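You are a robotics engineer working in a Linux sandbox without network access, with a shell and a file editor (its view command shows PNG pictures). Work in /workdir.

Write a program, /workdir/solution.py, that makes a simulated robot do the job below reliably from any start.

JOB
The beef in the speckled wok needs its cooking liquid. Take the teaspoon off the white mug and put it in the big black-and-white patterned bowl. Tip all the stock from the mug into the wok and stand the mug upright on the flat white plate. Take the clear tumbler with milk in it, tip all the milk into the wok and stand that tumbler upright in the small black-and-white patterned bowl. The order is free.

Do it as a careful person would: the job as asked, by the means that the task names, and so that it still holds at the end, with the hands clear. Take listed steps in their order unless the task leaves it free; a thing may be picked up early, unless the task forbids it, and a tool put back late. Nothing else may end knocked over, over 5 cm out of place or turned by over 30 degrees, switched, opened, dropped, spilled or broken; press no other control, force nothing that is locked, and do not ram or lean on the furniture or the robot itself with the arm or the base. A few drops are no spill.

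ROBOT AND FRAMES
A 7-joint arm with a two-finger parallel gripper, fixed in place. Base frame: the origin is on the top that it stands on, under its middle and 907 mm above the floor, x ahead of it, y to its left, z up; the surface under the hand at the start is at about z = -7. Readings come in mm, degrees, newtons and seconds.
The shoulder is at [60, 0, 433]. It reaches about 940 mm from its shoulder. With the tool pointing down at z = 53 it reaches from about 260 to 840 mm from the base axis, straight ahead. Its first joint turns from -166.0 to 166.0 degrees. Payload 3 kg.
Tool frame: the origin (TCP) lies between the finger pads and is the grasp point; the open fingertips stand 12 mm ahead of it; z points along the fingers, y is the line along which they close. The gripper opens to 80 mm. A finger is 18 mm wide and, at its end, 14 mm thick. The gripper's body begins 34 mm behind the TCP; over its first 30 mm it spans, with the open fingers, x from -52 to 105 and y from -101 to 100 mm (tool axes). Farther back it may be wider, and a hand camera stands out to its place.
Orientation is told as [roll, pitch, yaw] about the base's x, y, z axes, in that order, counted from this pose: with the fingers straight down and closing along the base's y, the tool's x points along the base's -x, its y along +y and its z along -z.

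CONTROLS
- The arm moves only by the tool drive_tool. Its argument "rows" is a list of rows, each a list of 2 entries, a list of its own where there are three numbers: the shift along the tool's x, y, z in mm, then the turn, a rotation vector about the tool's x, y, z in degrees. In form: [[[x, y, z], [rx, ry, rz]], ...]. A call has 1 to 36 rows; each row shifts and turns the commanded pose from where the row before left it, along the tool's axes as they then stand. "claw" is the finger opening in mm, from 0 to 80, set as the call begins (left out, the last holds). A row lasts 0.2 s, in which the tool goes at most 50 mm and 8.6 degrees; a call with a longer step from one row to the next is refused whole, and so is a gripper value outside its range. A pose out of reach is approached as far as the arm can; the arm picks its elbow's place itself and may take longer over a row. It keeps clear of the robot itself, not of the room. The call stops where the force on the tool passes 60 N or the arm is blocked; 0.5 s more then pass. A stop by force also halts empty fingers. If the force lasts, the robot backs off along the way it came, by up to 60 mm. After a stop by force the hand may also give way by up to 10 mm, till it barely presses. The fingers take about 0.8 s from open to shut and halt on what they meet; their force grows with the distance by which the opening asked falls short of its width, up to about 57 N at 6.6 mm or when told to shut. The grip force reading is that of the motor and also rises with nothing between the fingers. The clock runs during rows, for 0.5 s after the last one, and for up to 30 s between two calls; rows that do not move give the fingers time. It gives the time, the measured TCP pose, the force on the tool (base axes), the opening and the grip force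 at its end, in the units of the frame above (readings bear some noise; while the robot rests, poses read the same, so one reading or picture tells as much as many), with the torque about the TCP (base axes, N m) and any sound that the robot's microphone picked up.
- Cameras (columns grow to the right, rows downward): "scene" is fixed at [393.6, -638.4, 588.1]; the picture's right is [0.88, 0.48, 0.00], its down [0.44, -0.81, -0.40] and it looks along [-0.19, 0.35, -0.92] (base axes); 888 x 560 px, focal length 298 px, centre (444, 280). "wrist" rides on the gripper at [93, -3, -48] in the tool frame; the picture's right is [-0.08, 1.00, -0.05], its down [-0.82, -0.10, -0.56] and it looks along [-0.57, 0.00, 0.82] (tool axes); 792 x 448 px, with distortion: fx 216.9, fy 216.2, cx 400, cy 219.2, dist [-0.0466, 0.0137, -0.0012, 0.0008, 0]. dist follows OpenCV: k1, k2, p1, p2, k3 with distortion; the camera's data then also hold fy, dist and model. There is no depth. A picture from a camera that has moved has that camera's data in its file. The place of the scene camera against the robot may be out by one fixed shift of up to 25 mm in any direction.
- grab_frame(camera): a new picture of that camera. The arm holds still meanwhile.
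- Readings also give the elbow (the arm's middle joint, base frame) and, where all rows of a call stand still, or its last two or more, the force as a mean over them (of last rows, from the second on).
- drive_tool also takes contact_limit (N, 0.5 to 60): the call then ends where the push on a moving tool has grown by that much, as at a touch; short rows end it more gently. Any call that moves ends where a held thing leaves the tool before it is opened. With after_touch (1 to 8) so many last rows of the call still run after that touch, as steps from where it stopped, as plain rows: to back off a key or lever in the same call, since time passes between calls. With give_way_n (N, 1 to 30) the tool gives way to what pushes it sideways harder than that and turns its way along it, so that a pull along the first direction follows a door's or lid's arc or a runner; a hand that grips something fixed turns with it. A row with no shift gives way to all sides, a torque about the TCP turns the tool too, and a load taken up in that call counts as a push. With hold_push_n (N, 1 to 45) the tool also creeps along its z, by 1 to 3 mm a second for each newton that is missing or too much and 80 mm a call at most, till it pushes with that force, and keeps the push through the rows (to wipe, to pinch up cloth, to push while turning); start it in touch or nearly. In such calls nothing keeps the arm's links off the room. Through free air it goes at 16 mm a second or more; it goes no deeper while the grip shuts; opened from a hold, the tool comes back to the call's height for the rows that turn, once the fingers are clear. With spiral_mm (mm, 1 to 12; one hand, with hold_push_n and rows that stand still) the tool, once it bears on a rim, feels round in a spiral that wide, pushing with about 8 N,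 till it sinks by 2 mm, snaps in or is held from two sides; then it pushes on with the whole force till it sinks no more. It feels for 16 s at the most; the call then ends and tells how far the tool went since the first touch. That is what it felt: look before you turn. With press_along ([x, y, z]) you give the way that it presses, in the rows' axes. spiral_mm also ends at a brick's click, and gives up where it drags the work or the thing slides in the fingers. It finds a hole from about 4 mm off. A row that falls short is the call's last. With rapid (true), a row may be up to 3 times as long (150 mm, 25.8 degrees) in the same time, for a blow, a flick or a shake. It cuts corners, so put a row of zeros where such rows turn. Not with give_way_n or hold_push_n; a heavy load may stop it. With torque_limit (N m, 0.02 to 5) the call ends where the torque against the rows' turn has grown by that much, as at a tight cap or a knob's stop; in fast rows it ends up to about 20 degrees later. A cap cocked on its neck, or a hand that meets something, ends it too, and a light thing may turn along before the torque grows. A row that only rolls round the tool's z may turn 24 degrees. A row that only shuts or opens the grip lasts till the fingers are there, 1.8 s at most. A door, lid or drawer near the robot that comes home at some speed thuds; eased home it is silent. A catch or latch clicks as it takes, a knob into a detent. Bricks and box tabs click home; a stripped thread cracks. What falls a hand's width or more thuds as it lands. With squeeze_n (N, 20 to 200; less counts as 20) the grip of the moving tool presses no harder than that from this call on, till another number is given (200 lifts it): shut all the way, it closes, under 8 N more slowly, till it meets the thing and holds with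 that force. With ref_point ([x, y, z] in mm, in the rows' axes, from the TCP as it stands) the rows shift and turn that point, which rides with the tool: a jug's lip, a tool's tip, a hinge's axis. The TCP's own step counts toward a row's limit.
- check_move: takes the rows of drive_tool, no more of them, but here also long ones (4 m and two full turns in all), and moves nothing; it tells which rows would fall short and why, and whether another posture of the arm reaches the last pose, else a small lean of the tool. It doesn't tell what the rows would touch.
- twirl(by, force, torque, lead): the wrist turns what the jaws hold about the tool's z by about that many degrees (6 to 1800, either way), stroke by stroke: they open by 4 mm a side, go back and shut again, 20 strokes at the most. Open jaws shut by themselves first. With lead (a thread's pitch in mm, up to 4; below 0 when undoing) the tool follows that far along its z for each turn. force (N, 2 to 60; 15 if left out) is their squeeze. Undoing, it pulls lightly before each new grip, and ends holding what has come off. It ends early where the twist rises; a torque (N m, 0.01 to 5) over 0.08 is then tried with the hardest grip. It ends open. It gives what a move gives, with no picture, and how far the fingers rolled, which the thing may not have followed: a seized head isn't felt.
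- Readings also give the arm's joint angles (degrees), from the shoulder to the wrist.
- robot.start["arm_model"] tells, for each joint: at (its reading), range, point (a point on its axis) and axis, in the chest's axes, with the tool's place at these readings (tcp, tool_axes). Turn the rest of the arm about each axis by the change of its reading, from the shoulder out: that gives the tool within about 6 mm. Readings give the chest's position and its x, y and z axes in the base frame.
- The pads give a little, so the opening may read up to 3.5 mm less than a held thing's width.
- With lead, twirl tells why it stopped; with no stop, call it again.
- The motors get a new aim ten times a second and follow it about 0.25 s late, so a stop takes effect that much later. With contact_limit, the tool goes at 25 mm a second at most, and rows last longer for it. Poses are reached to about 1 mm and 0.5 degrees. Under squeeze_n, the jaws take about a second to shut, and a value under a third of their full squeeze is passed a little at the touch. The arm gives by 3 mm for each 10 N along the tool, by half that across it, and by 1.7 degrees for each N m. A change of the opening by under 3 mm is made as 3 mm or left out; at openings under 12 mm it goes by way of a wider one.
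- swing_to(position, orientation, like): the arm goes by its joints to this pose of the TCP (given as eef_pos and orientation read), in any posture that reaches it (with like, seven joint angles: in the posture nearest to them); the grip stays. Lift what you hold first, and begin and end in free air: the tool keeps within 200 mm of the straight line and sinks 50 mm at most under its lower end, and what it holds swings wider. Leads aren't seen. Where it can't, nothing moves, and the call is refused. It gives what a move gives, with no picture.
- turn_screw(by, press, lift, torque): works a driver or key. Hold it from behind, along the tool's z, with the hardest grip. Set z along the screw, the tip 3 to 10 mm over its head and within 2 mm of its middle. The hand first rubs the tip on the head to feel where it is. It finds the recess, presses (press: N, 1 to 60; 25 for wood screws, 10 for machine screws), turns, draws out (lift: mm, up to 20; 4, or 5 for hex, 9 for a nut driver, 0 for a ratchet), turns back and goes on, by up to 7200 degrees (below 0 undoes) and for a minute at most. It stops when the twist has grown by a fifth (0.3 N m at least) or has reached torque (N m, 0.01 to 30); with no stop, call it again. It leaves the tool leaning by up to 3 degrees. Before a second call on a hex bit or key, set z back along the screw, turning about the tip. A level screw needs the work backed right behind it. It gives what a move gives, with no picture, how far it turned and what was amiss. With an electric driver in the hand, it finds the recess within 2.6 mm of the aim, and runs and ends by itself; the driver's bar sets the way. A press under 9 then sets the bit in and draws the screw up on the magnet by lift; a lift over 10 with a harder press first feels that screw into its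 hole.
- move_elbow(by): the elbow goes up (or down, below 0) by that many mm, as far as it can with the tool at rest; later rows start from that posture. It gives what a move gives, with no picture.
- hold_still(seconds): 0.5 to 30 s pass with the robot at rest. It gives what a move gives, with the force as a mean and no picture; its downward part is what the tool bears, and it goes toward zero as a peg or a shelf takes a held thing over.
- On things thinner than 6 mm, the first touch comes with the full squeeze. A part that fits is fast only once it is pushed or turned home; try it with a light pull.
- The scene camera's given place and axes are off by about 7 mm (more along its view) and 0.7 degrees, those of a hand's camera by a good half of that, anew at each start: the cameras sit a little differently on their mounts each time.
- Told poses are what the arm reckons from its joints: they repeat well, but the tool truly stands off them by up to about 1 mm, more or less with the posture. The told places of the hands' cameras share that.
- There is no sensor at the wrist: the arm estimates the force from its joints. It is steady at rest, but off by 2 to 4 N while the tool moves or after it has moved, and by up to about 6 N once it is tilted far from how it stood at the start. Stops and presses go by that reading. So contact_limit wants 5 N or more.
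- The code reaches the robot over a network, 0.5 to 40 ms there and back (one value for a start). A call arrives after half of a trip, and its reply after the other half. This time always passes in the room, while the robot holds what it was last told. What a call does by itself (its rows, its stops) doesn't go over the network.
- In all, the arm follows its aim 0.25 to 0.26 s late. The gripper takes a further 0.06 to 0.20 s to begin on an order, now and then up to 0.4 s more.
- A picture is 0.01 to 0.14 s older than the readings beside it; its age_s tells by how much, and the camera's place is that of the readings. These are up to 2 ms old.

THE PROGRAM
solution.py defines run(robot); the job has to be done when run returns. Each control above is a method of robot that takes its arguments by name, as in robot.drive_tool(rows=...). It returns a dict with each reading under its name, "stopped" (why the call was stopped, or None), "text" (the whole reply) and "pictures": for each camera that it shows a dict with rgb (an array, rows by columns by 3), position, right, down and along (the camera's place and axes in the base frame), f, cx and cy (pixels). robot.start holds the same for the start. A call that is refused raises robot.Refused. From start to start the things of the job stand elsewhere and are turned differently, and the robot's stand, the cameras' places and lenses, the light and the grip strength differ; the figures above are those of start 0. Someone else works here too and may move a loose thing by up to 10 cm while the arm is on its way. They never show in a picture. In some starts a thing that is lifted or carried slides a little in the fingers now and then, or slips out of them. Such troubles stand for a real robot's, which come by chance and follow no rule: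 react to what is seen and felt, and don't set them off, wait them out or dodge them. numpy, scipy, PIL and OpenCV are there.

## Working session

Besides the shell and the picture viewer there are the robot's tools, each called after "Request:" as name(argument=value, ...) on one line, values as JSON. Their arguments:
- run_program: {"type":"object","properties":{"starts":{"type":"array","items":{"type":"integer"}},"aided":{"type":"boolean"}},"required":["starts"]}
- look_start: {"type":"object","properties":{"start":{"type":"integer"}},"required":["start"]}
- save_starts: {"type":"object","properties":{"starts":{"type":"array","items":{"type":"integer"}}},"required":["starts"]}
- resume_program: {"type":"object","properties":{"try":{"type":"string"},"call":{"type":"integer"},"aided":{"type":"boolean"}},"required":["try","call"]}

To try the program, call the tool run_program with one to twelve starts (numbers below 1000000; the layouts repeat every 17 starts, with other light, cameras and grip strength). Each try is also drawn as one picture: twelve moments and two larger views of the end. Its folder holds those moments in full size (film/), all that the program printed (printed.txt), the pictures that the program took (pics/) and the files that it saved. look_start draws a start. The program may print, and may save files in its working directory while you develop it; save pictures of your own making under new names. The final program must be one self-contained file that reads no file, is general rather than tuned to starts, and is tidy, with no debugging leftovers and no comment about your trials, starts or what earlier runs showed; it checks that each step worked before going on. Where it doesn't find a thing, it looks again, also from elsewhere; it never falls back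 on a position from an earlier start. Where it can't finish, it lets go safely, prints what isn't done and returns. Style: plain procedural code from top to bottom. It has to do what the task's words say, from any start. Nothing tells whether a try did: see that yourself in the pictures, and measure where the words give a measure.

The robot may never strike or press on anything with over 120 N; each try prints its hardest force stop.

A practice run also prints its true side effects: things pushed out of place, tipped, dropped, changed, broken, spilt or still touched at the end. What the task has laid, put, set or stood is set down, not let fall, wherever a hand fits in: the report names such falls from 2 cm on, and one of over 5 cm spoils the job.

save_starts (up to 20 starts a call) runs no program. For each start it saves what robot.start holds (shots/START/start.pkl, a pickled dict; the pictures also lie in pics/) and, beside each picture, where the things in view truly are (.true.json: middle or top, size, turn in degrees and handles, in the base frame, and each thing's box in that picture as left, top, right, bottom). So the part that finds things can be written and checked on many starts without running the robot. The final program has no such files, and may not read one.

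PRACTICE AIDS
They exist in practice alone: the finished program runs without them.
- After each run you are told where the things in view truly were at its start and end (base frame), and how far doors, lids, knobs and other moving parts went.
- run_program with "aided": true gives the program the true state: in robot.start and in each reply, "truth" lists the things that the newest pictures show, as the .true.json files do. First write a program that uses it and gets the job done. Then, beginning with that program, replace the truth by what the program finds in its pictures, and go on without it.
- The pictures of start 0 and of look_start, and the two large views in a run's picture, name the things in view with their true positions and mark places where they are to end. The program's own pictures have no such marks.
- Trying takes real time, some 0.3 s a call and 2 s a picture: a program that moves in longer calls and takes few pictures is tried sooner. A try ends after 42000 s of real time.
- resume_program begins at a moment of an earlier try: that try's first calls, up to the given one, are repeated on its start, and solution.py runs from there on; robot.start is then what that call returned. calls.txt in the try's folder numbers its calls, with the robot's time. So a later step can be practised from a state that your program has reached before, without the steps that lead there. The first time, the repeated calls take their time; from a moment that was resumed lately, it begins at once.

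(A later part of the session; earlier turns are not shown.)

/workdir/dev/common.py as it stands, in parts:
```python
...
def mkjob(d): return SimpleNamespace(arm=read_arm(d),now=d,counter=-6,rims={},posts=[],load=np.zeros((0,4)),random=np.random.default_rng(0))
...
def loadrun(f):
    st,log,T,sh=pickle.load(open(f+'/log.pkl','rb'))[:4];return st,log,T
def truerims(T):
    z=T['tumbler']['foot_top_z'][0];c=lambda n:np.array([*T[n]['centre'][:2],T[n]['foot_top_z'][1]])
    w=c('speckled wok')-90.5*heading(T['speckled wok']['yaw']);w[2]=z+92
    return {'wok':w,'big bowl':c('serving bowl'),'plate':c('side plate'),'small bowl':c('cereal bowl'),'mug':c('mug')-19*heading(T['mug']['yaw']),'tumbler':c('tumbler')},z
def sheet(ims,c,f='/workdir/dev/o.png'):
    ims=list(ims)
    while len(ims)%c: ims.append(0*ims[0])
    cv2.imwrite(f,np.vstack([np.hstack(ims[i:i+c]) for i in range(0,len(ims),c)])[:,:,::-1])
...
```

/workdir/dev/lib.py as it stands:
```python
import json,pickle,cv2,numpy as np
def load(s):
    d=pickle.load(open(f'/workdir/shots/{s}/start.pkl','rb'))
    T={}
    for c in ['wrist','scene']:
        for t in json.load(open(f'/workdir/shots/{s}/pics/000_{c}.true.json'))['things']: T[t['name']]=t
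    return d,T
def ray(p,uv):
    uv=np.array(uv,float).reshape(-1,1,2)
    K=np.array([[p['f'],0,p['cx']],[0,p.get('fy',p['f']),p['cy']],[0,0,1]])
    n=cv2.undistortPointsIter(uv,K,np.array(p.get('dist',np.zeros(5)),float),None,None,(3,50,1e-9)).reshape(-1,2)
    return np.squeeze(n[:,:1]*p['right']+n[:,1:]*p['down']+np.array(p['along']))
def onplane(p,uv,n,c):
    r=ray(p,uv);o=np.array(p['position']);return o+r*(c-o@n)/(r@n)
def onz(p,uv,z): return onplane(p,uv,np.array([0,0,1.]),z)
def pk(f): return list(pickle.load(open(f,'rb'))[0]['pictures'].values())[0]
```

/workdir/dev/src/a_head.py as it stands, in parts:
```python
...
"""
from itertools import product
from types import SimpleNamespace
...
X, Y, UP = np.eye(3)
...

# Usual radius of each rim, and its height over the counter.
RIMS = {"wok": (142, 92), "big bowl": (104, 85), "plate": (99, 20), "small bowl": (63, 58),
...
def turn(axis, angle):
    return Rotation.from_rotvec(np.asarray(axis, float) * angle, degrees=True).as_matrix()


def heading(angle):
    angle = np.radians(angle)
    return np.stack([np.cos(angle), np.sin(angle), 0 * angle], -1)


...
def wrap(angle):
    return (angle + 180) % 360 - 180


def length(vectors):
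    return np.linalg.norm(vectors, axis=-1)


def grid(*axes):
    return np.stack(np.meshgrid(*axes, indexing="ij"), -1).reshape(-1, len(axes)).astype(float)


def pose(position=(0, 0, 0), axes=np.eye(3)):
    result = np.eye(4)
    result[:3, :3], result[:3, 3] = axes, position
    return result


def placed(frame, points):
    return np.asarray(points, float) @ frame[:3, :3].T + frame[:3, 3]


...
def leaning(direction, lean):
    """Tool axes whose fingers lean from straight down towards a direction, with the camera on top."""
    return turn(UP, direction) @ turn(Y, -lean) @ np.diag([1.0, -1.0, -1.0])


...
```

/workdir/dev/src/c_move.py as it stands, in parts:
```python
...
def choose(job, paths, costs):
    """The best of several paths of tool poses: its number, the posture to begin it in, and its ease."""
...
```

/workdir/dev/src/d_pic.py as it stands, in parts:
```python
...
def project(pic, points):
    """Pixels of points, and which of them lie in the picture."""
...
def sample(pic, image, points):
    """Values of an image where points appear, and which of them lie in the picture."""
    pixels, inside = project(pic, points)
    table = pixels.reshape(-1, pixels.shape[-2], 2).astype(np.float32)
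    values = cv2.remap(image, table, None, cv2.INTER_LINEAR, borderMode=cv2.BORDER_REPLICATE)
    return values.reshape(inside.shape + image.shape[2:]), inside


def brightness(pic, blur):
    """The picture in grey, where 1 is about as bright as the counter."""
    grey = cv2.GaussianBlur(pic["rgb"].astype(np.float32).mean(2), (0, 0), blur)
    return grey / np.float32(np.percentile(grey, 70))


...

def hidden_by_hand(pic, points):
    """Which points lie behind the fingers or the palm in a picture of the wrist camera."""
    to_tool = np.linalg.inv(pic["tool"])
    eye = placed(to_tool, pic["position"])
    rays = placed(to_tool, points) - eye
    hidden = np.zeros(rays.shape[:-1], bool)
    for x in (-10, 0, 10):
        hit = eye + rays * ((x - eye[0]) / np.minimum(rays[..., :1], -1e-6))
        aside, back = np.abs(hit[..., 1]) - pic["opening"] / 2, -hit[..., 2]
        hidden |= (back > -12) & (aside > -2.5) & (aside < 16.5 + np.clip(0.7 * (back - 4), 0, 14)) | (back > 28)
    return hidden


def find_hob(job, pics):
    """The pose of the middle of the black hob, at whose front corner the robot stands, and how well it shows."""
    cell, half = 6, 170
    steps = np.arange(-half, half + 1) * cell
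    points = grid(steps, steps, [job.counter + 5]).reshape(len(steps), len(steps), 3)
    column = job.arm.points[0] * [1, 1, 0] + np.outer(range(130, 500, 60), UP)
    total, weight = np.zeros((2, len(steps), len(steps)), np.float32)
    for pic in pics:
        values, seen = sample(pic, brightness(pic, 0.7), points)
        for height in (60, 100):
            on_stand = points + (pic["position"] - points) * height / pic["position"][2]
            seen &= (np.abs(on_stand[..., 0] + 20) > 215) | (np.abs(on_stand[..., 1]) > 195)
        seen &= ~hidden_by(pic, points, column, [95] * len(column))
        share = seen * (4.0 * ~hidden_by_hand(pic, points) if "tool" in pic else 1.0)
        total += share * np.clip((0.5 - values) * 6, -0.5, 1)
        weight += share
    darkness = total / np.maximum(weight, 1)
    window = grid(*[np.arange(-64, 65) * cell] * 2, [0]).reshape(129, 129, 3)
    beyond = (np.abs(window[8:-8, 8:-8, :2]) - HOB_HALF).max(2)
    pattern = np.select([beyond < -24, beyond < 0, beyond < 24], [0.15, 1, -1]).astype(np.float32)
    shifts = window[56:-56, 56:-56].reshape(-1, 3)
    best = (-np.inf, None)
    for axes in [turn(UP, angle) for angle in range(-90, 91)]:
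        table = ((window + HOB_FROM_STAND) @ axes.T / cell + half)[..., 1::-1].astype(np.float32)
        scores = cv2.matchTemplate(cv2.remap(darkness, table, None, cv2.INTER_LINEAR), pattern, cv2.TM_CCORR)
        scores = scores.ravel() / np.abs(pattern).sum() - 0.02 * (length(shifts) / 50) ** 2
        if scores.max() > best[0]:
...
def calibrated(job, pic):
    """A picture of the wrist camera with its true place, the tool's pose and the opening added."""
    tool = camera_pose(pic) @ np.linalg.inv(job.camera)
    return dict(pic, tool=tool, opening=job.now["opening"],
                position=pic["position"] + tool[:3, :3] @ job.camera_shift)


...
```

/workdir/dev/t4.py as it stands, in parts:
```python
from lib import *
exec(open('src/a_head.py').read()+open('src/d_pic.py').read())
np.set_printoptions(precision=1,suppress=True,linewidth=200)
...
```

View /workdir/dev/o.png

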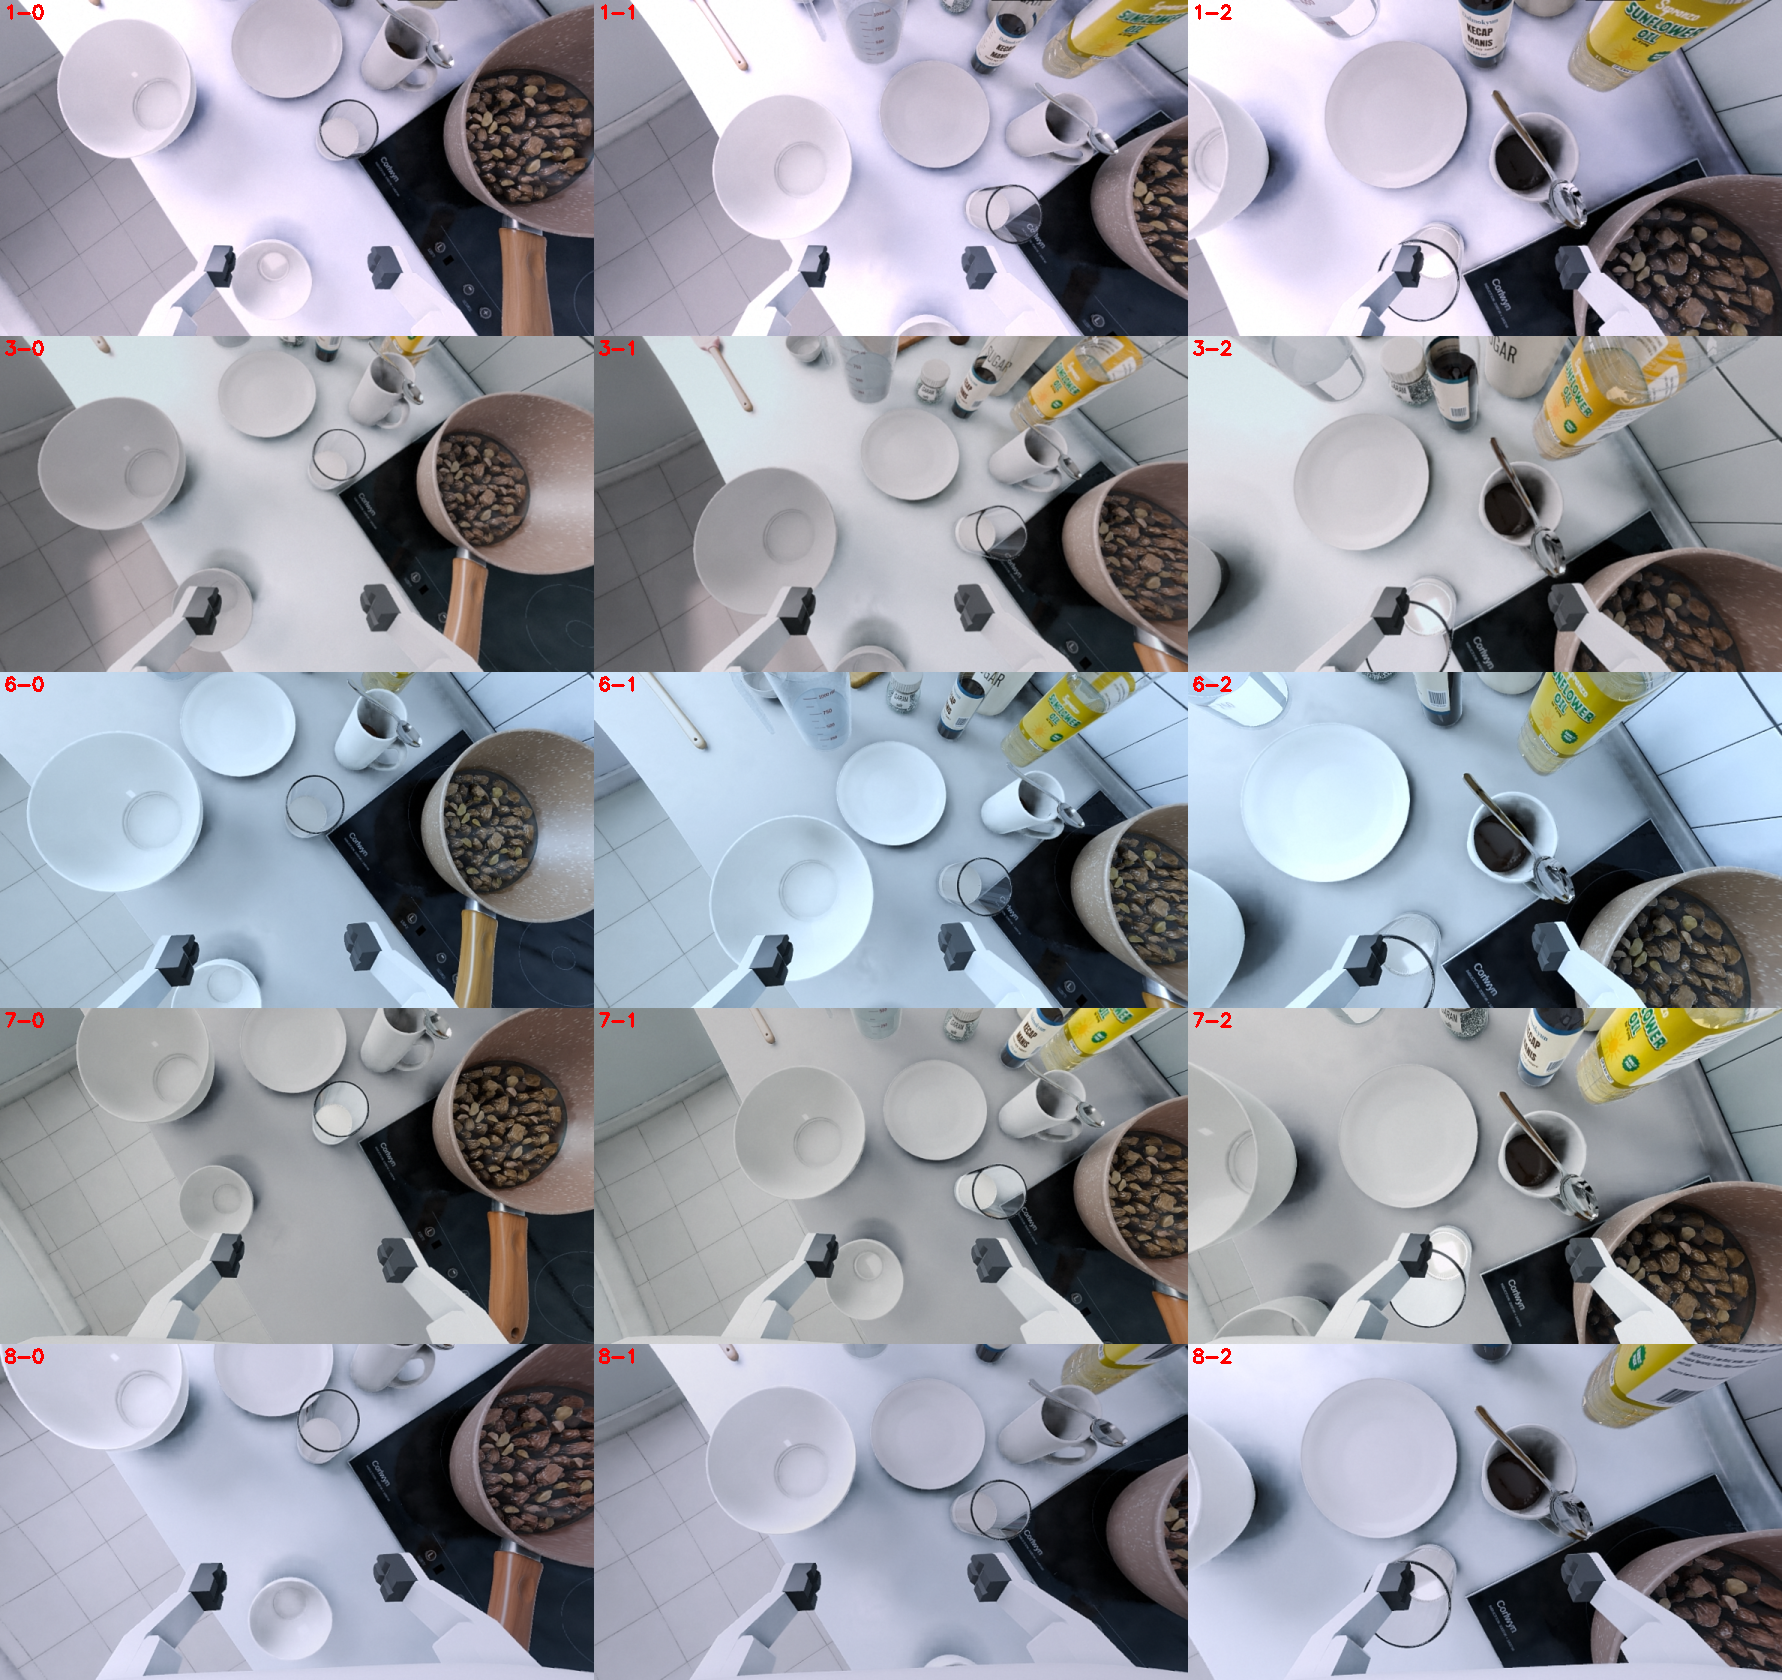

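View /workdir/dev/o1.png

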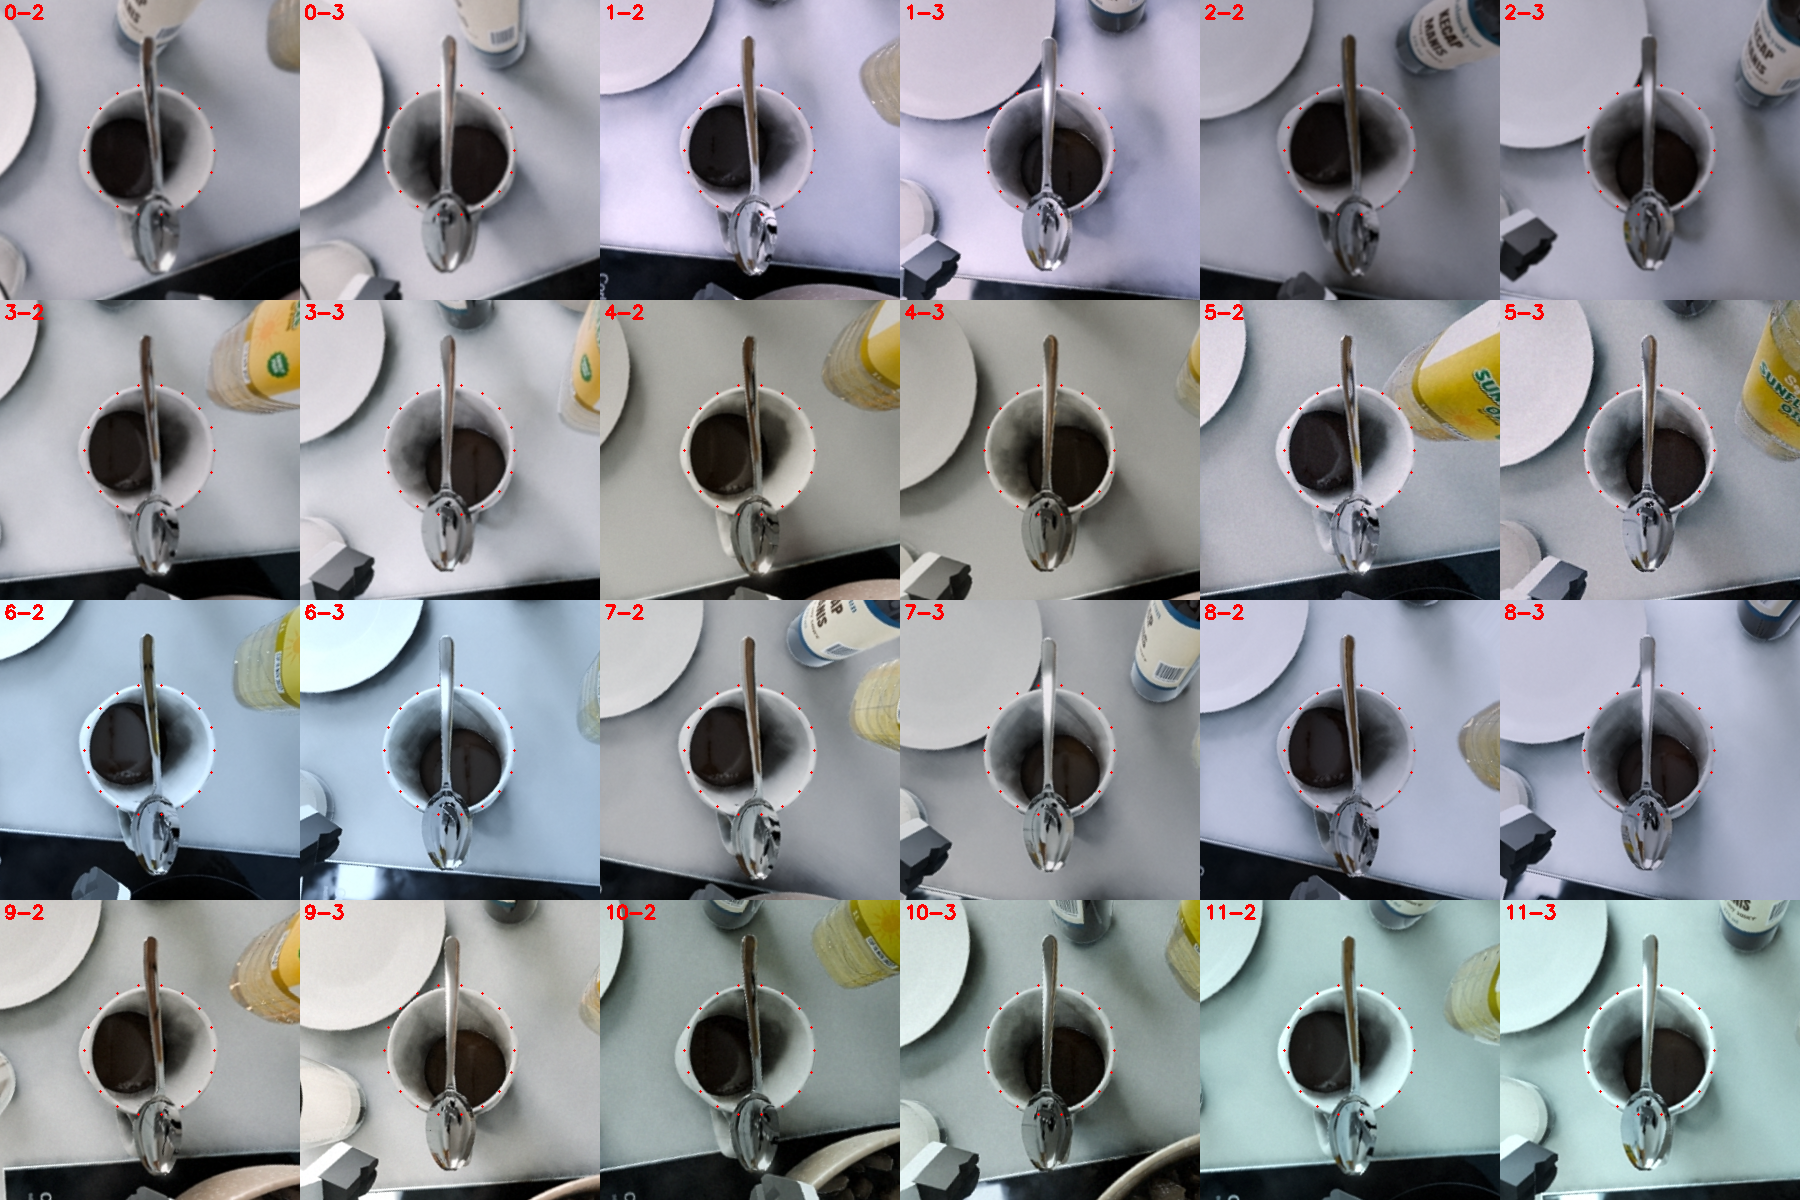

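```bash
cd /workdir/dev && python - <<'E'
f='src/d_pic.py';s=open(f).read()
i=s.index('def hidden_by_hand');j=s.index('def find_hob')
s=s[:i]+'''def clear_of_hand(pic):
    """Which pixels of a wrist picture show neither the fingers nor the palm."""
    half = pic["opening"] / 2
    blocks = [grid([-10, 10], side * (half + np.array(across)), along) for side in (-1, 1)
              for across, along in (((-2, 16), (-6, 12)), ((3, 22), (-16, -6)), ((6, 31), (-40, -16)))]
    blocks += [grid([-10, 22], [y, y + 20], [-50, -31]) for y in range(-100, 100, 20)]
    clear = np.ones(pic["rgb"].shape[:2], np.uint8)
    for block in blocks:
        cv2.fillConvexPoly(clear, cv2.convexHull(project(pic, placed(pic["tool"], block))[0].astype(np.int32)), 0)
    return clear


def edge_distances(pic):
    """For 16 directions: how far each pixel is from an edge that gets brighter that way, in quarter pixels."""
    shade = np.log(brightness(pic, 0.9) + 0.25) * 1000
    dx, dy = cv2.Sobel(shade, -1, 1, 0), cv2.Sobel(shade, -1, 0, 1)
    grain = max(np.percentile(np.hypot(dx, dy), 35), 14)
    edges = cv2.Canny(dx.astype(np.int16), dy.astype(np.int16), 2 * grain, 3.5 * grain, L2gradient=True) * pic["clear"]
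    way = np.degrees(np.arctan2(dy, dx))
    away = [np.uint8((edges == 0) | (np.abs(wrap(way - angle)) > 22)) for angle in np.arange(16) * 22.5]
    return np.uint8([np.minimum(4 * cv2.distanceTransform(mask, cv2.DIST_L2, 5), 255) for mask in away])


'''+s[j:]
s=s.replace('''(4.0 * ~hidden_by_hand(pic, points) if "tool" in pic else 1.0)''','''(4.0 * sample(pic, pic["clear"], points)[0] if "clear" in pic else 1.0)''')
s=s.replace('''    return dict(pic, tool=tool, opening=job.now["opening"],
                position=pic["position"] + tool[:3, :3] @ job.camera_shift)
''','''    pic = dict(pic, tool=tool, opening=job.now["opening"], position=pic["position"] + tool[:3, :3] @ job.camera_shift)
    pic["clear"] = clear_of_hand(pic)
    pic["edges"] = edge_distances(pic)
    return pic
''')
open(f,'w').write(s)
E
cat >> common.py <<'E'
def prep(p):
    p['clear']=clear_of_hand(p);p['edges']=edge_distances(p);return p
E
python - <<'E'
from common import *
ims=[]
for s,i in ((1,1),(3,0),(5,1),(8,2)):
    st,log,T=loadrun(f'../runs/012_start{s}');t=time.time();p=prep(log[i]);print(time.time()-t)
    im=p['rgb'].copy();im[p['clear']==0]//=2;im[p['edges'].min(0)==0]=(255,0,0);ims.append(im)
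sheet(ims,2)
E
```

```text
0.15674877166748047
0.15234971046447754
0.12906098365783691
0.11672568321228027
```

View /workdir/dev/o.png

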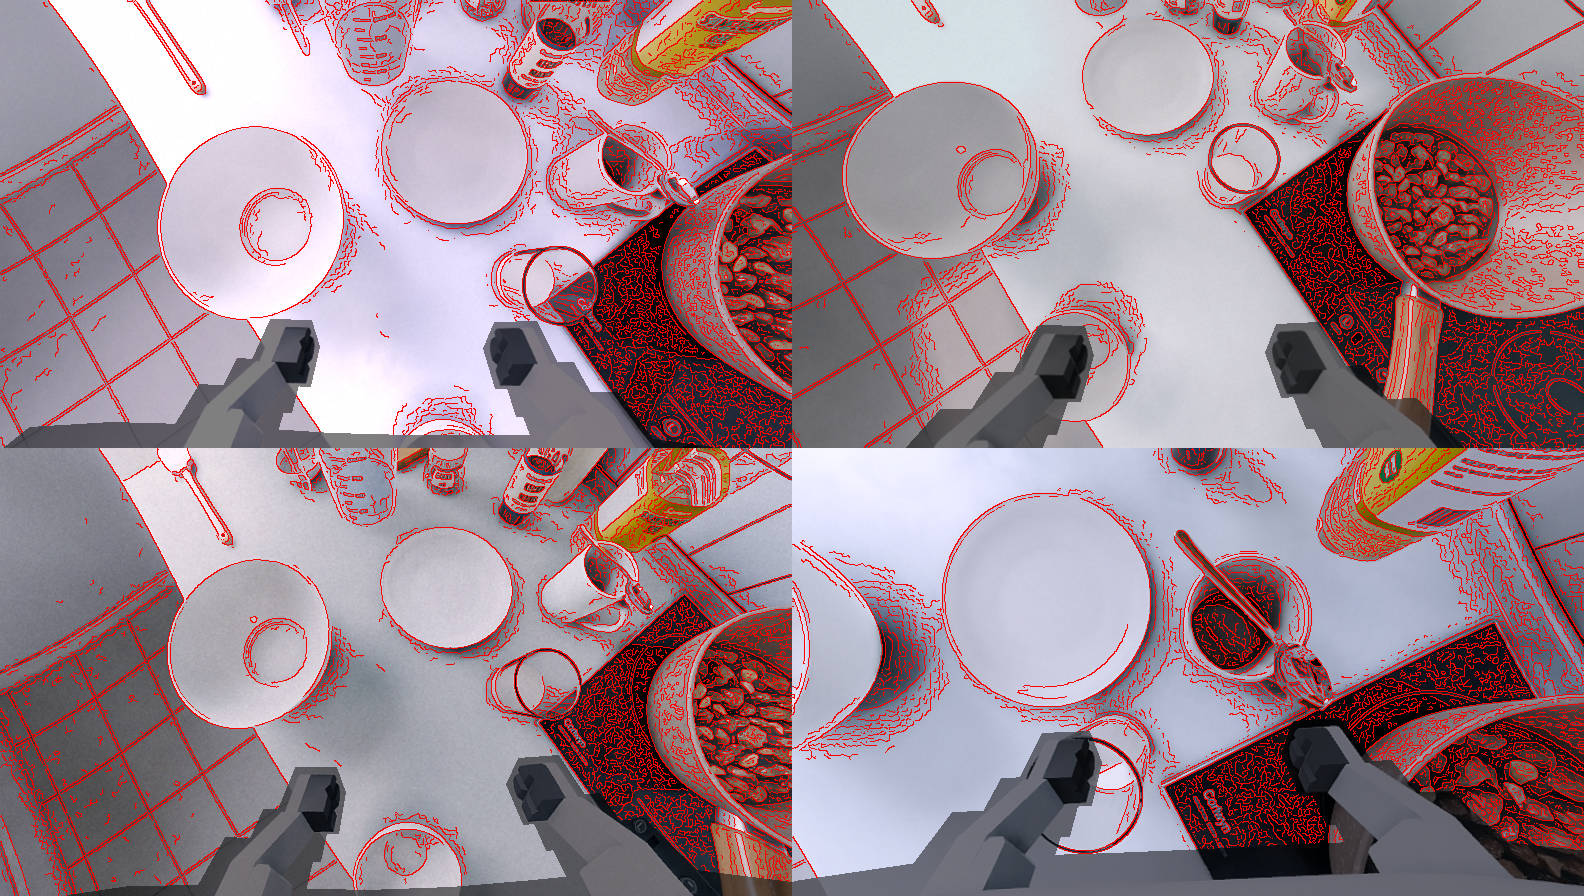

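```bash
cd /workdir/dev && python - <<'E'
f='src/d_pic.py';s=open(f).read()
i=s.index('    shade = np.log(brightness(pic, 0.9)');j=s.index('    way = np.degrees(np.arctan2(dy')
s=s[:i]+'''    shade = brightness(pic, 1.0) * 2000
    dx, dy = cv2.Sobel(shade, -1, 1, 0), cv2.Sobel(shade, -1, 0, 1)
    slope = np.hypot(dx, dy) + 1e-3
    sharp = cv2.morphologyEx(slope, cv2.MORPH_TOPHAT, np.ones((7, 7)))
    grain = max(np.median(sharp), 25)
    edges = pic["clear"] * cv2.Canny(np.int16(dx * sharp / slope), np.int16(dy * sharp / slope),
                                     2.5 * grain, 5 * grain, L2gradient=True)
'''+s[j:]
s=s.replace("grid([-10, 22], [y, y + 20], [-50, -31])","grid([-10, 20], [y, y + 20], [-50, -35])")
open(f,'w').write(s)
E
cat > src/e_find.py <<'E'
# ---------------------------------------------------------------- finding things

def outline(points, shade=0):
    """A chain of points as rows of: point, tangent, and 1 or -1 where its right side is brighter or darker."""
    tangents = np.gradient(points, axis=0)
    return np.c_[points, tangents / length(tangents)[:, None], np.full(len(points), shade)]


def rim_outline(name):
    kind = VESSELS[name]
    ring = heading(np.arange(0, 360, 7.5))
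    return np.vstack([outline(ring * (kind.radius - inset), shade) for inset, shade in kind.edges])


def match(pics, shape, frames, blur):
    """For each of several poses of an outline, the share of it that lies on edges, within a blur in pixels."""
    points = shape[:, :3] @ frames[:, :3, :3].transpose(0, 2, 1) + frames[:, None, :3, 3]
    ahead = points + shape[:, 3:6] @ frames[:, :3, :3].transpose(0, 2, 1)
    nearness = np.exp(-0.5 * (np.arange(256) / 4 / blur) ** 2)
    total, count = 0, 0.2 * len(shape)
    for pic in pics:
        pixels, seen = project(pic, points)
        tangent = project(pic, ahead)[0] - pixels
        right = np.rint(np.degrees(np.arctan2(tangent[..., 1], tangent[..., 0])) / 22.5).astype(int) + 4
        column, row = np.moveaxis(np.rint(pixels).astype(int), -1, 0) * seen
        brighter, across, darker = (nearness[pic["edges"][(right + by) % 16, row, column]] for by in (0, 4, 8))
        seen &= pic["clear"][row, column] > 0
        total += (seen * (np.maximum(brighter * (shape[:, 6] >= 0), darker * (shape[:, 6] <= 0)) - 0.7 * across)).sum(1)
        count += seen.sum(1)
    return total / count


def varied(frame, changes):
    """A pose changed by rows of: shift along and turn about its own x, y and z, and growth in percent."""
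    frames = np.tile(np.eye(4), (len(changes), 1, 1))
    frames[:, :3, 3] = changes[:, :3]
    frames[:, :3, :3] = Rotation.from_rotvec(changes[:, 3:6], degrees=True).as_matrix()
    frames[:, :3, :3] *= 1 + changes[:, 6, None, None] / 100
    return frame @ frames


def fit(job, pics, shape, frame, spread):
    """Fit an outline near a pose, each change within about its spread: the pose, the scale and the match."""
    changes = job.random.normal(size=(700, 7))
    for blur in (3, 2.2, 1.6, 1.2, 1, 1, 1):
        scores = match(pics, shape, varied(frame, changes * spread), blur)
        best = changes[np.argsort(0.006 * (changes[:, np.nonzero(spread)[0]] ** 2).sum(1) - scores)[:24]]
        changes = best[job.random.integers(12, size=200)]
        changes += job.random.normal(size=(200, len(best))) @ (best - best.mean(0)) / 6
    fitted = varied(frame, best.mean(0)[None] * spread)
    scale = length(fitted[0, :3, 0])
    return pose(fitted[0, :3, 3], fitted[0, :3, :3] / scale), scale, match(pics, shape, fitted, 1.2)[0]


def search(job, pics, shape, frames, spread, tries=3):
    """The best fit of an outline, begun from the most promising of many poses."""
    scores = match(pics, shape[::2], frames, 3.5)
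    fits = []
    for _ in range(tries):
        frame = frames[scores.argmax()]
        fits.append(fit(job, pics, shape, frame, spread))
        scores[np.abs((frames - frame) * [40, 0, 0, 1]).max((1, 2)) < 14] = -1
    return max(fits, key=lambda found: found[2])


E
python - <<'E'
f='src/a_head.py';s=open(f).read()
i=s.index('# Usual radius');j=s.index('HOB_HALF')
s=s[:i]+'''# Usual outer radius of a vessel's rim, its height over the counter, and the edges that the rim shows:
# each as its distance from the outside, and 1 or -1 where it is brighter or darker outwards.
Vessel = namedtuple("Vessel", "radius height edges")
VESSELS = {
    "wok": Vessel(144, 92, [(0, 0), (3, 0)]),
    "big bowl": Vessel(105, 85, [(0, 0)]),
    "plate": Vessel(100, 20, [(0, 0)]),
    "small bowl": Vessel(63.5, 58, [(0, 0)]),
    "tumbler": Vessel(39.5, 92, [(0, 1), (3, -1)]),
    "mug": Vessel(39, 95, [(0, 0), (4, 1)])}
'''+s[j:]
s=s.replace("from itertools","from collections import namedtuple\nfrom itertools")
open(f,'w').write(s)
E
cat > t9.py <<'E'
from common import *
np.set_printoptions(precision=1)
res={}
for s in range(12):
    st,log,T=loadrun(f'../runs/012_start{s}');R,z=truerims(T);job=mkjob(st);[prep(p) for p in log]
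    for n,idx in [(n,(0,1)) for n in VESSELS]+[('mug',(2,3)),('mug',(2,)),('mug',(3,)),('tumbler',(4,)),('tumbler',(0,1,4)),('wok',(0,1,2,3)),('plate',(5,)),('big bowl',(5,))]:
        t=time.time();f,sc,m=fit(job,[log[i] for i in idx],rim_outline(n),pose(R[n]+[4,-3,0]),[6,6,6*(len(idx)>1),0,0,0,3])
        res.setdefault((n,idx),[]).append([*(f[:3,3]-R[n]),sc*VESSELS[n].radius,m*10,time.time()-t])
for k,v in res.items(): v=np.array(v);print(k,'mean',v.mean(0),'sd',v.std(0)[:5],'min',v.min(0)[:5],'max',v.max(0)[:5])
ims=[]
for s,i in ((1,1),(3,0),(5,1),(8,2)):
    st,log,T=loadrun(f'../runs/012_start{s}');p=prep(log[i])
    im=p['rgb'].copy();im[p['clear']==0]//=2;im[p['edges'].min(0)==0]=(255,0,0);ims.append(im)
sheet(ims,2)
E
python t9.py
```

```text
('wok', (0, 1)) mean [  1.   -1.2  -0.6 143.5   5.    0. ] sd [2.1 1.9 1.9 1.7 0.4] min [ -2.   -5.2  -4.6 140.1   4.4] max [  4.9   1.    3.1 145.8   5.8]
('big bowl', (0, 1)) mean [ -0.3   1.1  -0.3 105.1   7.8   0. ] sd [1.3 1.1 1.5 0.3 0.2] min [ -2.   -0.6  -3.3 104.5   7.5] max [  2.5   2.3   2.1 105.6   8.2]
('plate', (0, 1)) mean [ 0.3  0.2 -0.8 99.8  7.9  0. ] sd [1.1 1.9 1.  0.4 0.3] min [-1.7 -2.9 -2.4 99.1  7.4] max [  1.9   3.4   1.  100.3   8.3]
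('small bowl', (0, 1)) mean [-0.4 -0.6 -1.4 62.3  7.6  0. ] sd [1.4 2.4 1.5 0.9 0.6] min [-3.8 -6.4 -4.  60.6  5.6] max [ 2.4  2.   0.8 63.9  8.2]
('tumbler', (0, 1)) mean [ 0.   0.2 -1.8 40.3  7.1  0. ] sd [1.  1.  1.  0.2 0.4] min [-1.8 -1.7 -3.5 39.8  6.7] max [ 1.4  1.6 -0.4 40.5  7.9]
('mug', (0, 1)) mean [ 0.2  0.3 -0.3 39.8  5.3  0. ] sd [1.5 1.3 2.2 0.4 0.3] min [-2.1 -1.4 -4.3 39.2  4.5] max [ 3.7  2.8  4.9 40.1  5.7]
('mug', (2, 3)) mean [-0.2  0.6 -0.4 39.9  5.5  0. ] sd [0.6 0.4 0.9 0.3 0.2] min [-1.2 -0.2 -2.  39.3  5.1] max [ 0.7  1.1  0.9 40.2  6. ]
('mug', (2,)) mean [ 0.1  0.6  0.  39.7  5.2  0. ] sd [0.7 0.5 0.  0.2 0.3] min [-1.  -0.2  0.  39.4  4.7] max [ 1.1  1.5  0.  40.2  5.9]
('mug', (3,)) mean [-0.7  0.5  0.  39.8  5.2  0. ] sd [0.9 0.4 0.  0.2 0.3] min [-2.3 -0.2  0.  39.6  4.7] max [ 0.8  0.9  0.  40.1  5.7]
('tumbler', (4,)) mean [-0.1  0.4  0.  39.4  7.6  0. ] sd [0.5 0.7 0.  0.1 0.2] min [-1.  -0.6  0.  39.1  7.3] max [ 0.6  1.7  0.  39.5  8. ]
('tumbler', (0, 1, 4)) mean [-0.1  0.3 -1.8 40.   7.3  0.1] sd [0.6 0.7 1.6 0.3 0.4] min [-1.2 -0.7 -3.7 39.4  6.6] max [ 0.8  1.7  1.  40.4  7.7]
('wok', (0, 1, 2, 3)) mean [  0.1  -0.6   1.  143.    5.4   0.1] sd [1.4 1.8 1.8 1.  0.3] min [ -2.4  -5.1  -1.5 141.3   5.1] max [  2.8   1.6   4.2 144.5   6. ]
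('plate', (5,)) mean [ 0.6  0.1  0.  99.7  7.6  0. ] sd [1.1 1.2 0.  0.5 0.5] min [-1.8 -2.8  0.  98.5  6.2] max [  2.4   1.5   0.  100.8   8.1]
('big bowl', (5,)) mean [  0.1   0.8   0.  105.3   7.2   0. ] sd [1.3 1.  0.  0.6 0.2] min [ -2.   -0.7   0.  104.3   6.8] max [  1.9   2.2   0.  106.2   7.5]
```

View /workdir/dev/o.png

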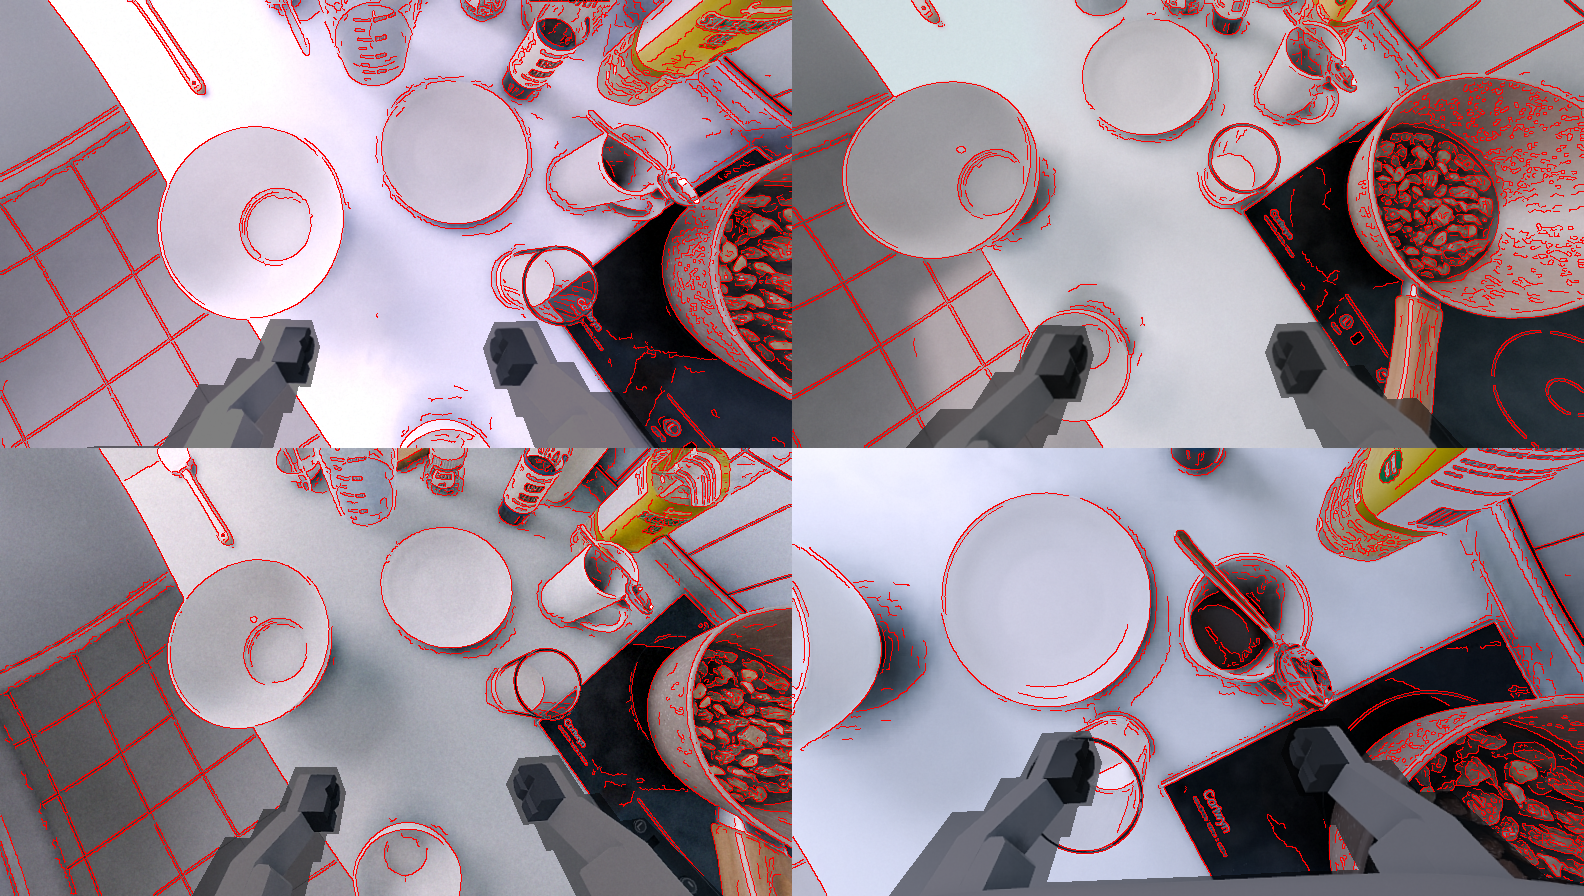

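```bash
cd /workdir/dev && cat > t10.py <<'E'
from common import *
np.set_printoptions(precision=1)
xs=[-68,-66,-62,-58,-52,-47,-42,-36,-32,-28,-25,-22,-16,-10,0,10,20,30,40,50,58,64,67]
W=np.arange(1,17,.5);Z=np.arange(-8,20,1.);acc={x:0 for x in xs};res={}
for s in range(12):
    st,log,T=loadrun(f'../runs/012_start{s}');R,z=truerims(T);job=mkjob(st);[prep(p) for p in log]
    F=pose([*T['teaspoon']['centre'][:2],R['mug'][2]],turn(UP,T['teaspoon']['yaw']+180))
    for x in xs:
        u=(x+46.5)/23.5;sl=-14.5/23.5*u/np.sqrt(1-u*u) if abs(u)<.95 else 0
        for sd in(-1,1):
            t=np.array([1,sd*sl,0]);t=t/length(t)
            fr=np.array([F@pose([x,sd*w,zz]) for w in W for zz in Z])
            acc[x]=acc[x]+match(log[1:5],np.array([[0,0,0,*t,0]]),fr,.8)/24
    job.hob,_=find_hob(job,log[:2])
    for n in VESSELS:
        t=time.time()
        P=placed(job.hob,grid(range(-50,800,9),range(-150,560,9),[VESSELS[n].height]));fr=np.tile(np.eye(4),(len(P),1,1));fr[:,:3,3]=P
        far=length((P-R[n])[:,:2])>35
        f,sc,m=search(job,log[:2],rim_outline(n),fr,[5,5,5,0,0,0,3]);dt=time.time()-t
        f2,sc,m2=search(job,log[:2],rim_outline(n),fr[far],[5,5,5,0,0,0,3])
        res.setdefault(n,[]).append('%.0f:%.2f/%.2f'%(length(f[:3,3]-R[n]),m,m2))
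for x in xs:
    i,j=np.unravel_index(acc[x].argmax(),(len(W),len(Z)));print((x,W[i].item(),Z[j].item(),round(acc[x].max().item(),2)),end=' ')
print(dt)
for k,v in res.items(): print(k,*v)
E
python t10.py
```

```text
(-68, 5.5, 9.0, 0.38) (-66, 6.5, 10.0, 0.43) (-62, 9.5, 11.0, 0.41) (-58, 11.5, 9.0, 0.41) (-52, 6.0, 2.0, 0.46) (-47, 6.5, 1.0, 0.44) (-42, 6.0, -1.0, 0.45) (-36, 7.5, 6.0, 0.33) (-32, 7.0, 12.0, 0.33) (-28, 8.0, 10.0, 0.45) (-25, 5.0, 10.0, 0.38) (-22, 3.0, 11.0, 0.37) (-16, 2.0, 12.0, 0.47) (-10, 2.5, 13.0, 0.49) (0, 2.5, 10.0, 0.51) (10, 3.0, 7.0, 0.5) (20, 1.5, 6.0, 0.5) (30, 2.5, 2.0, 0.49) (40, 3.0, 0.0, 0.47) (50, 3.5, -1.0, 0.48) (58, 3.5, -1.0, 0.49) (64, 4.0, -1.0, 0.43) (67, 3.5, -1.0, 0.34) 0.2318582534790039
wok 2:0.51/0.24 2:0.49/0.32 2:0.58/0.48 11:0.54/0.27 3:0.48/0.25 2:0.55/0.29 11:0.54/0.29 4:0.47/0.34 6:0.47/0.31 2:0.50/0.28 3:0.53/0.31 7:0.48/0.31
big bowl 2:0.78/0.45 2:0.81/0.49 2:0.79/0.50 3:0.78/0.57 1:0.74/0.51 3:0.81/0.43 3:0.77/0.47 4:0.78/0.54 2:0.78/0.51 1:0.81/0.54 3:0.78/0.47 2:0.77/0.51
plate 1:0.81/0.38 1:0.76/0.46 2:0.80/0.44 2:0.79/0.44 4:0.75/0.44 3:0.82/0.40 4:0.79/0.44 3:0.77/0.45 2:0.77/0.46 3:0.81/0.47 4:0.83/0.45 2:0.82/0.47
small bowl 1:0.77/0.34 2:0.75/0.33 2:0.73/0.40 3:0.70/0.45 3:0.81/0.33 1:0.77/0.39 8:0.58/0.39 5:0.79/0.39 1:0.78/0.38 3:0.78/0.39 1:0.80/0.39 1:0.77/0.40
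tumbler 2:0.69/0.31 3:0.68/0.28 1:0.69/0.29 2:0.68/0.26 3:0.69/0.36 2:0.72/0.31 4:0.67/0.27 2:0.67/0.27 1:0.74/0.37 2:0.79/0.26 2:0.72/0.26 3:0.75/0.29
mug 4:0.50/0.42 3:0.51/0.40 1:0.55/0.44 2:0.55/0.43 3:0.46/0.40 3:0.53/0.41 4:0.52/0.42 8:0.50/0.43 2:0.57/0.43 2:0.57/0.42 3:0.53/0.41 3:0.51/0.43
```

```bash
cd /workdir/dev && cat > t11.py <<'E'
from common import *
O={}
for s in range(12):
    st,log,T=loadrun(f'../runs/012_start{s}');job=mkjob(st);[prep(p) for p in log[:3]]
    job.hob,_=find_hob(job,log[:3]);Hi=np.linalg.inv(job.hob)
    for n in ('sweet soy bottle','sunflower oil bottle','measuring jug','salt jar','canister','teaspoon','side plate'):
        if n in T: O.setdefault(n,[]).append([*placed(Hi,T[n]['centre'])[:2],*T[n]['size']])
for n,v in O.items(): print(n,np.min(v,0),np.max(v,0))
H=np.load('hobs.npy')
for V in ([(250,400,240,-40,28),(430,340,240,-30,38),(330,150,220,-35,32)],[(250,400,240,-55,28),(430,340,240,-45,35),(330,160,220,-55,32)],[(260,410,230,-60,25),(430,350,230,-50,35),(340,170,210,-65,30)]):
  out=[]
  for s in range(17):
    d,T=load(s);job=mkjob(d);job.hob=H[s]
    try: n,e,ez=choose(job,[[job.hob@pose(v[:3],leaning(*v[3:])) for v in V]],[0]);out.append(int(ez))
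    except Trouble: out.append(None)
  print(out)
E
python t11.py
```

```text
sweet soy bottle [525. -34.  56.  56. 183.] [625.  14.  56.  56. 183.]
measuring jug [729. 145. 173. 120. 145.] [776. 226. 173. 120. 145.]
salt jar [655. -35.  68.  68.  58.] [719.  41.  68.  68.  58.]
teaspoon [383.  17. 140.  29.  14.] [426.  66. 140.  29.  14.]
side plate [518. 161. 200. 197.  20.] [555. 197. 200. 197.  20.]
sunflower oil bottle [ 448. -125.   80.   80.  273.] [482. -86.  80.  80. 273.]
canister [ 606. -122.  106.  106.  135.] [ 606. -122.  106.  106.  135.]
[-8, None, -7, None, -14, -1, -16, -7, None, -11, None, -6, -12, 6, -19, -17, 2]
[25, 25, 25, 25, 25, 25, 25, 25, 25, 25, 25, 25, 25, 25, 25, 25, 25]
[25, 25, 25, 25, 25, 25, 25, 25, 25, 25, 24, 25, 25, 25, 25, 25, 25]
```

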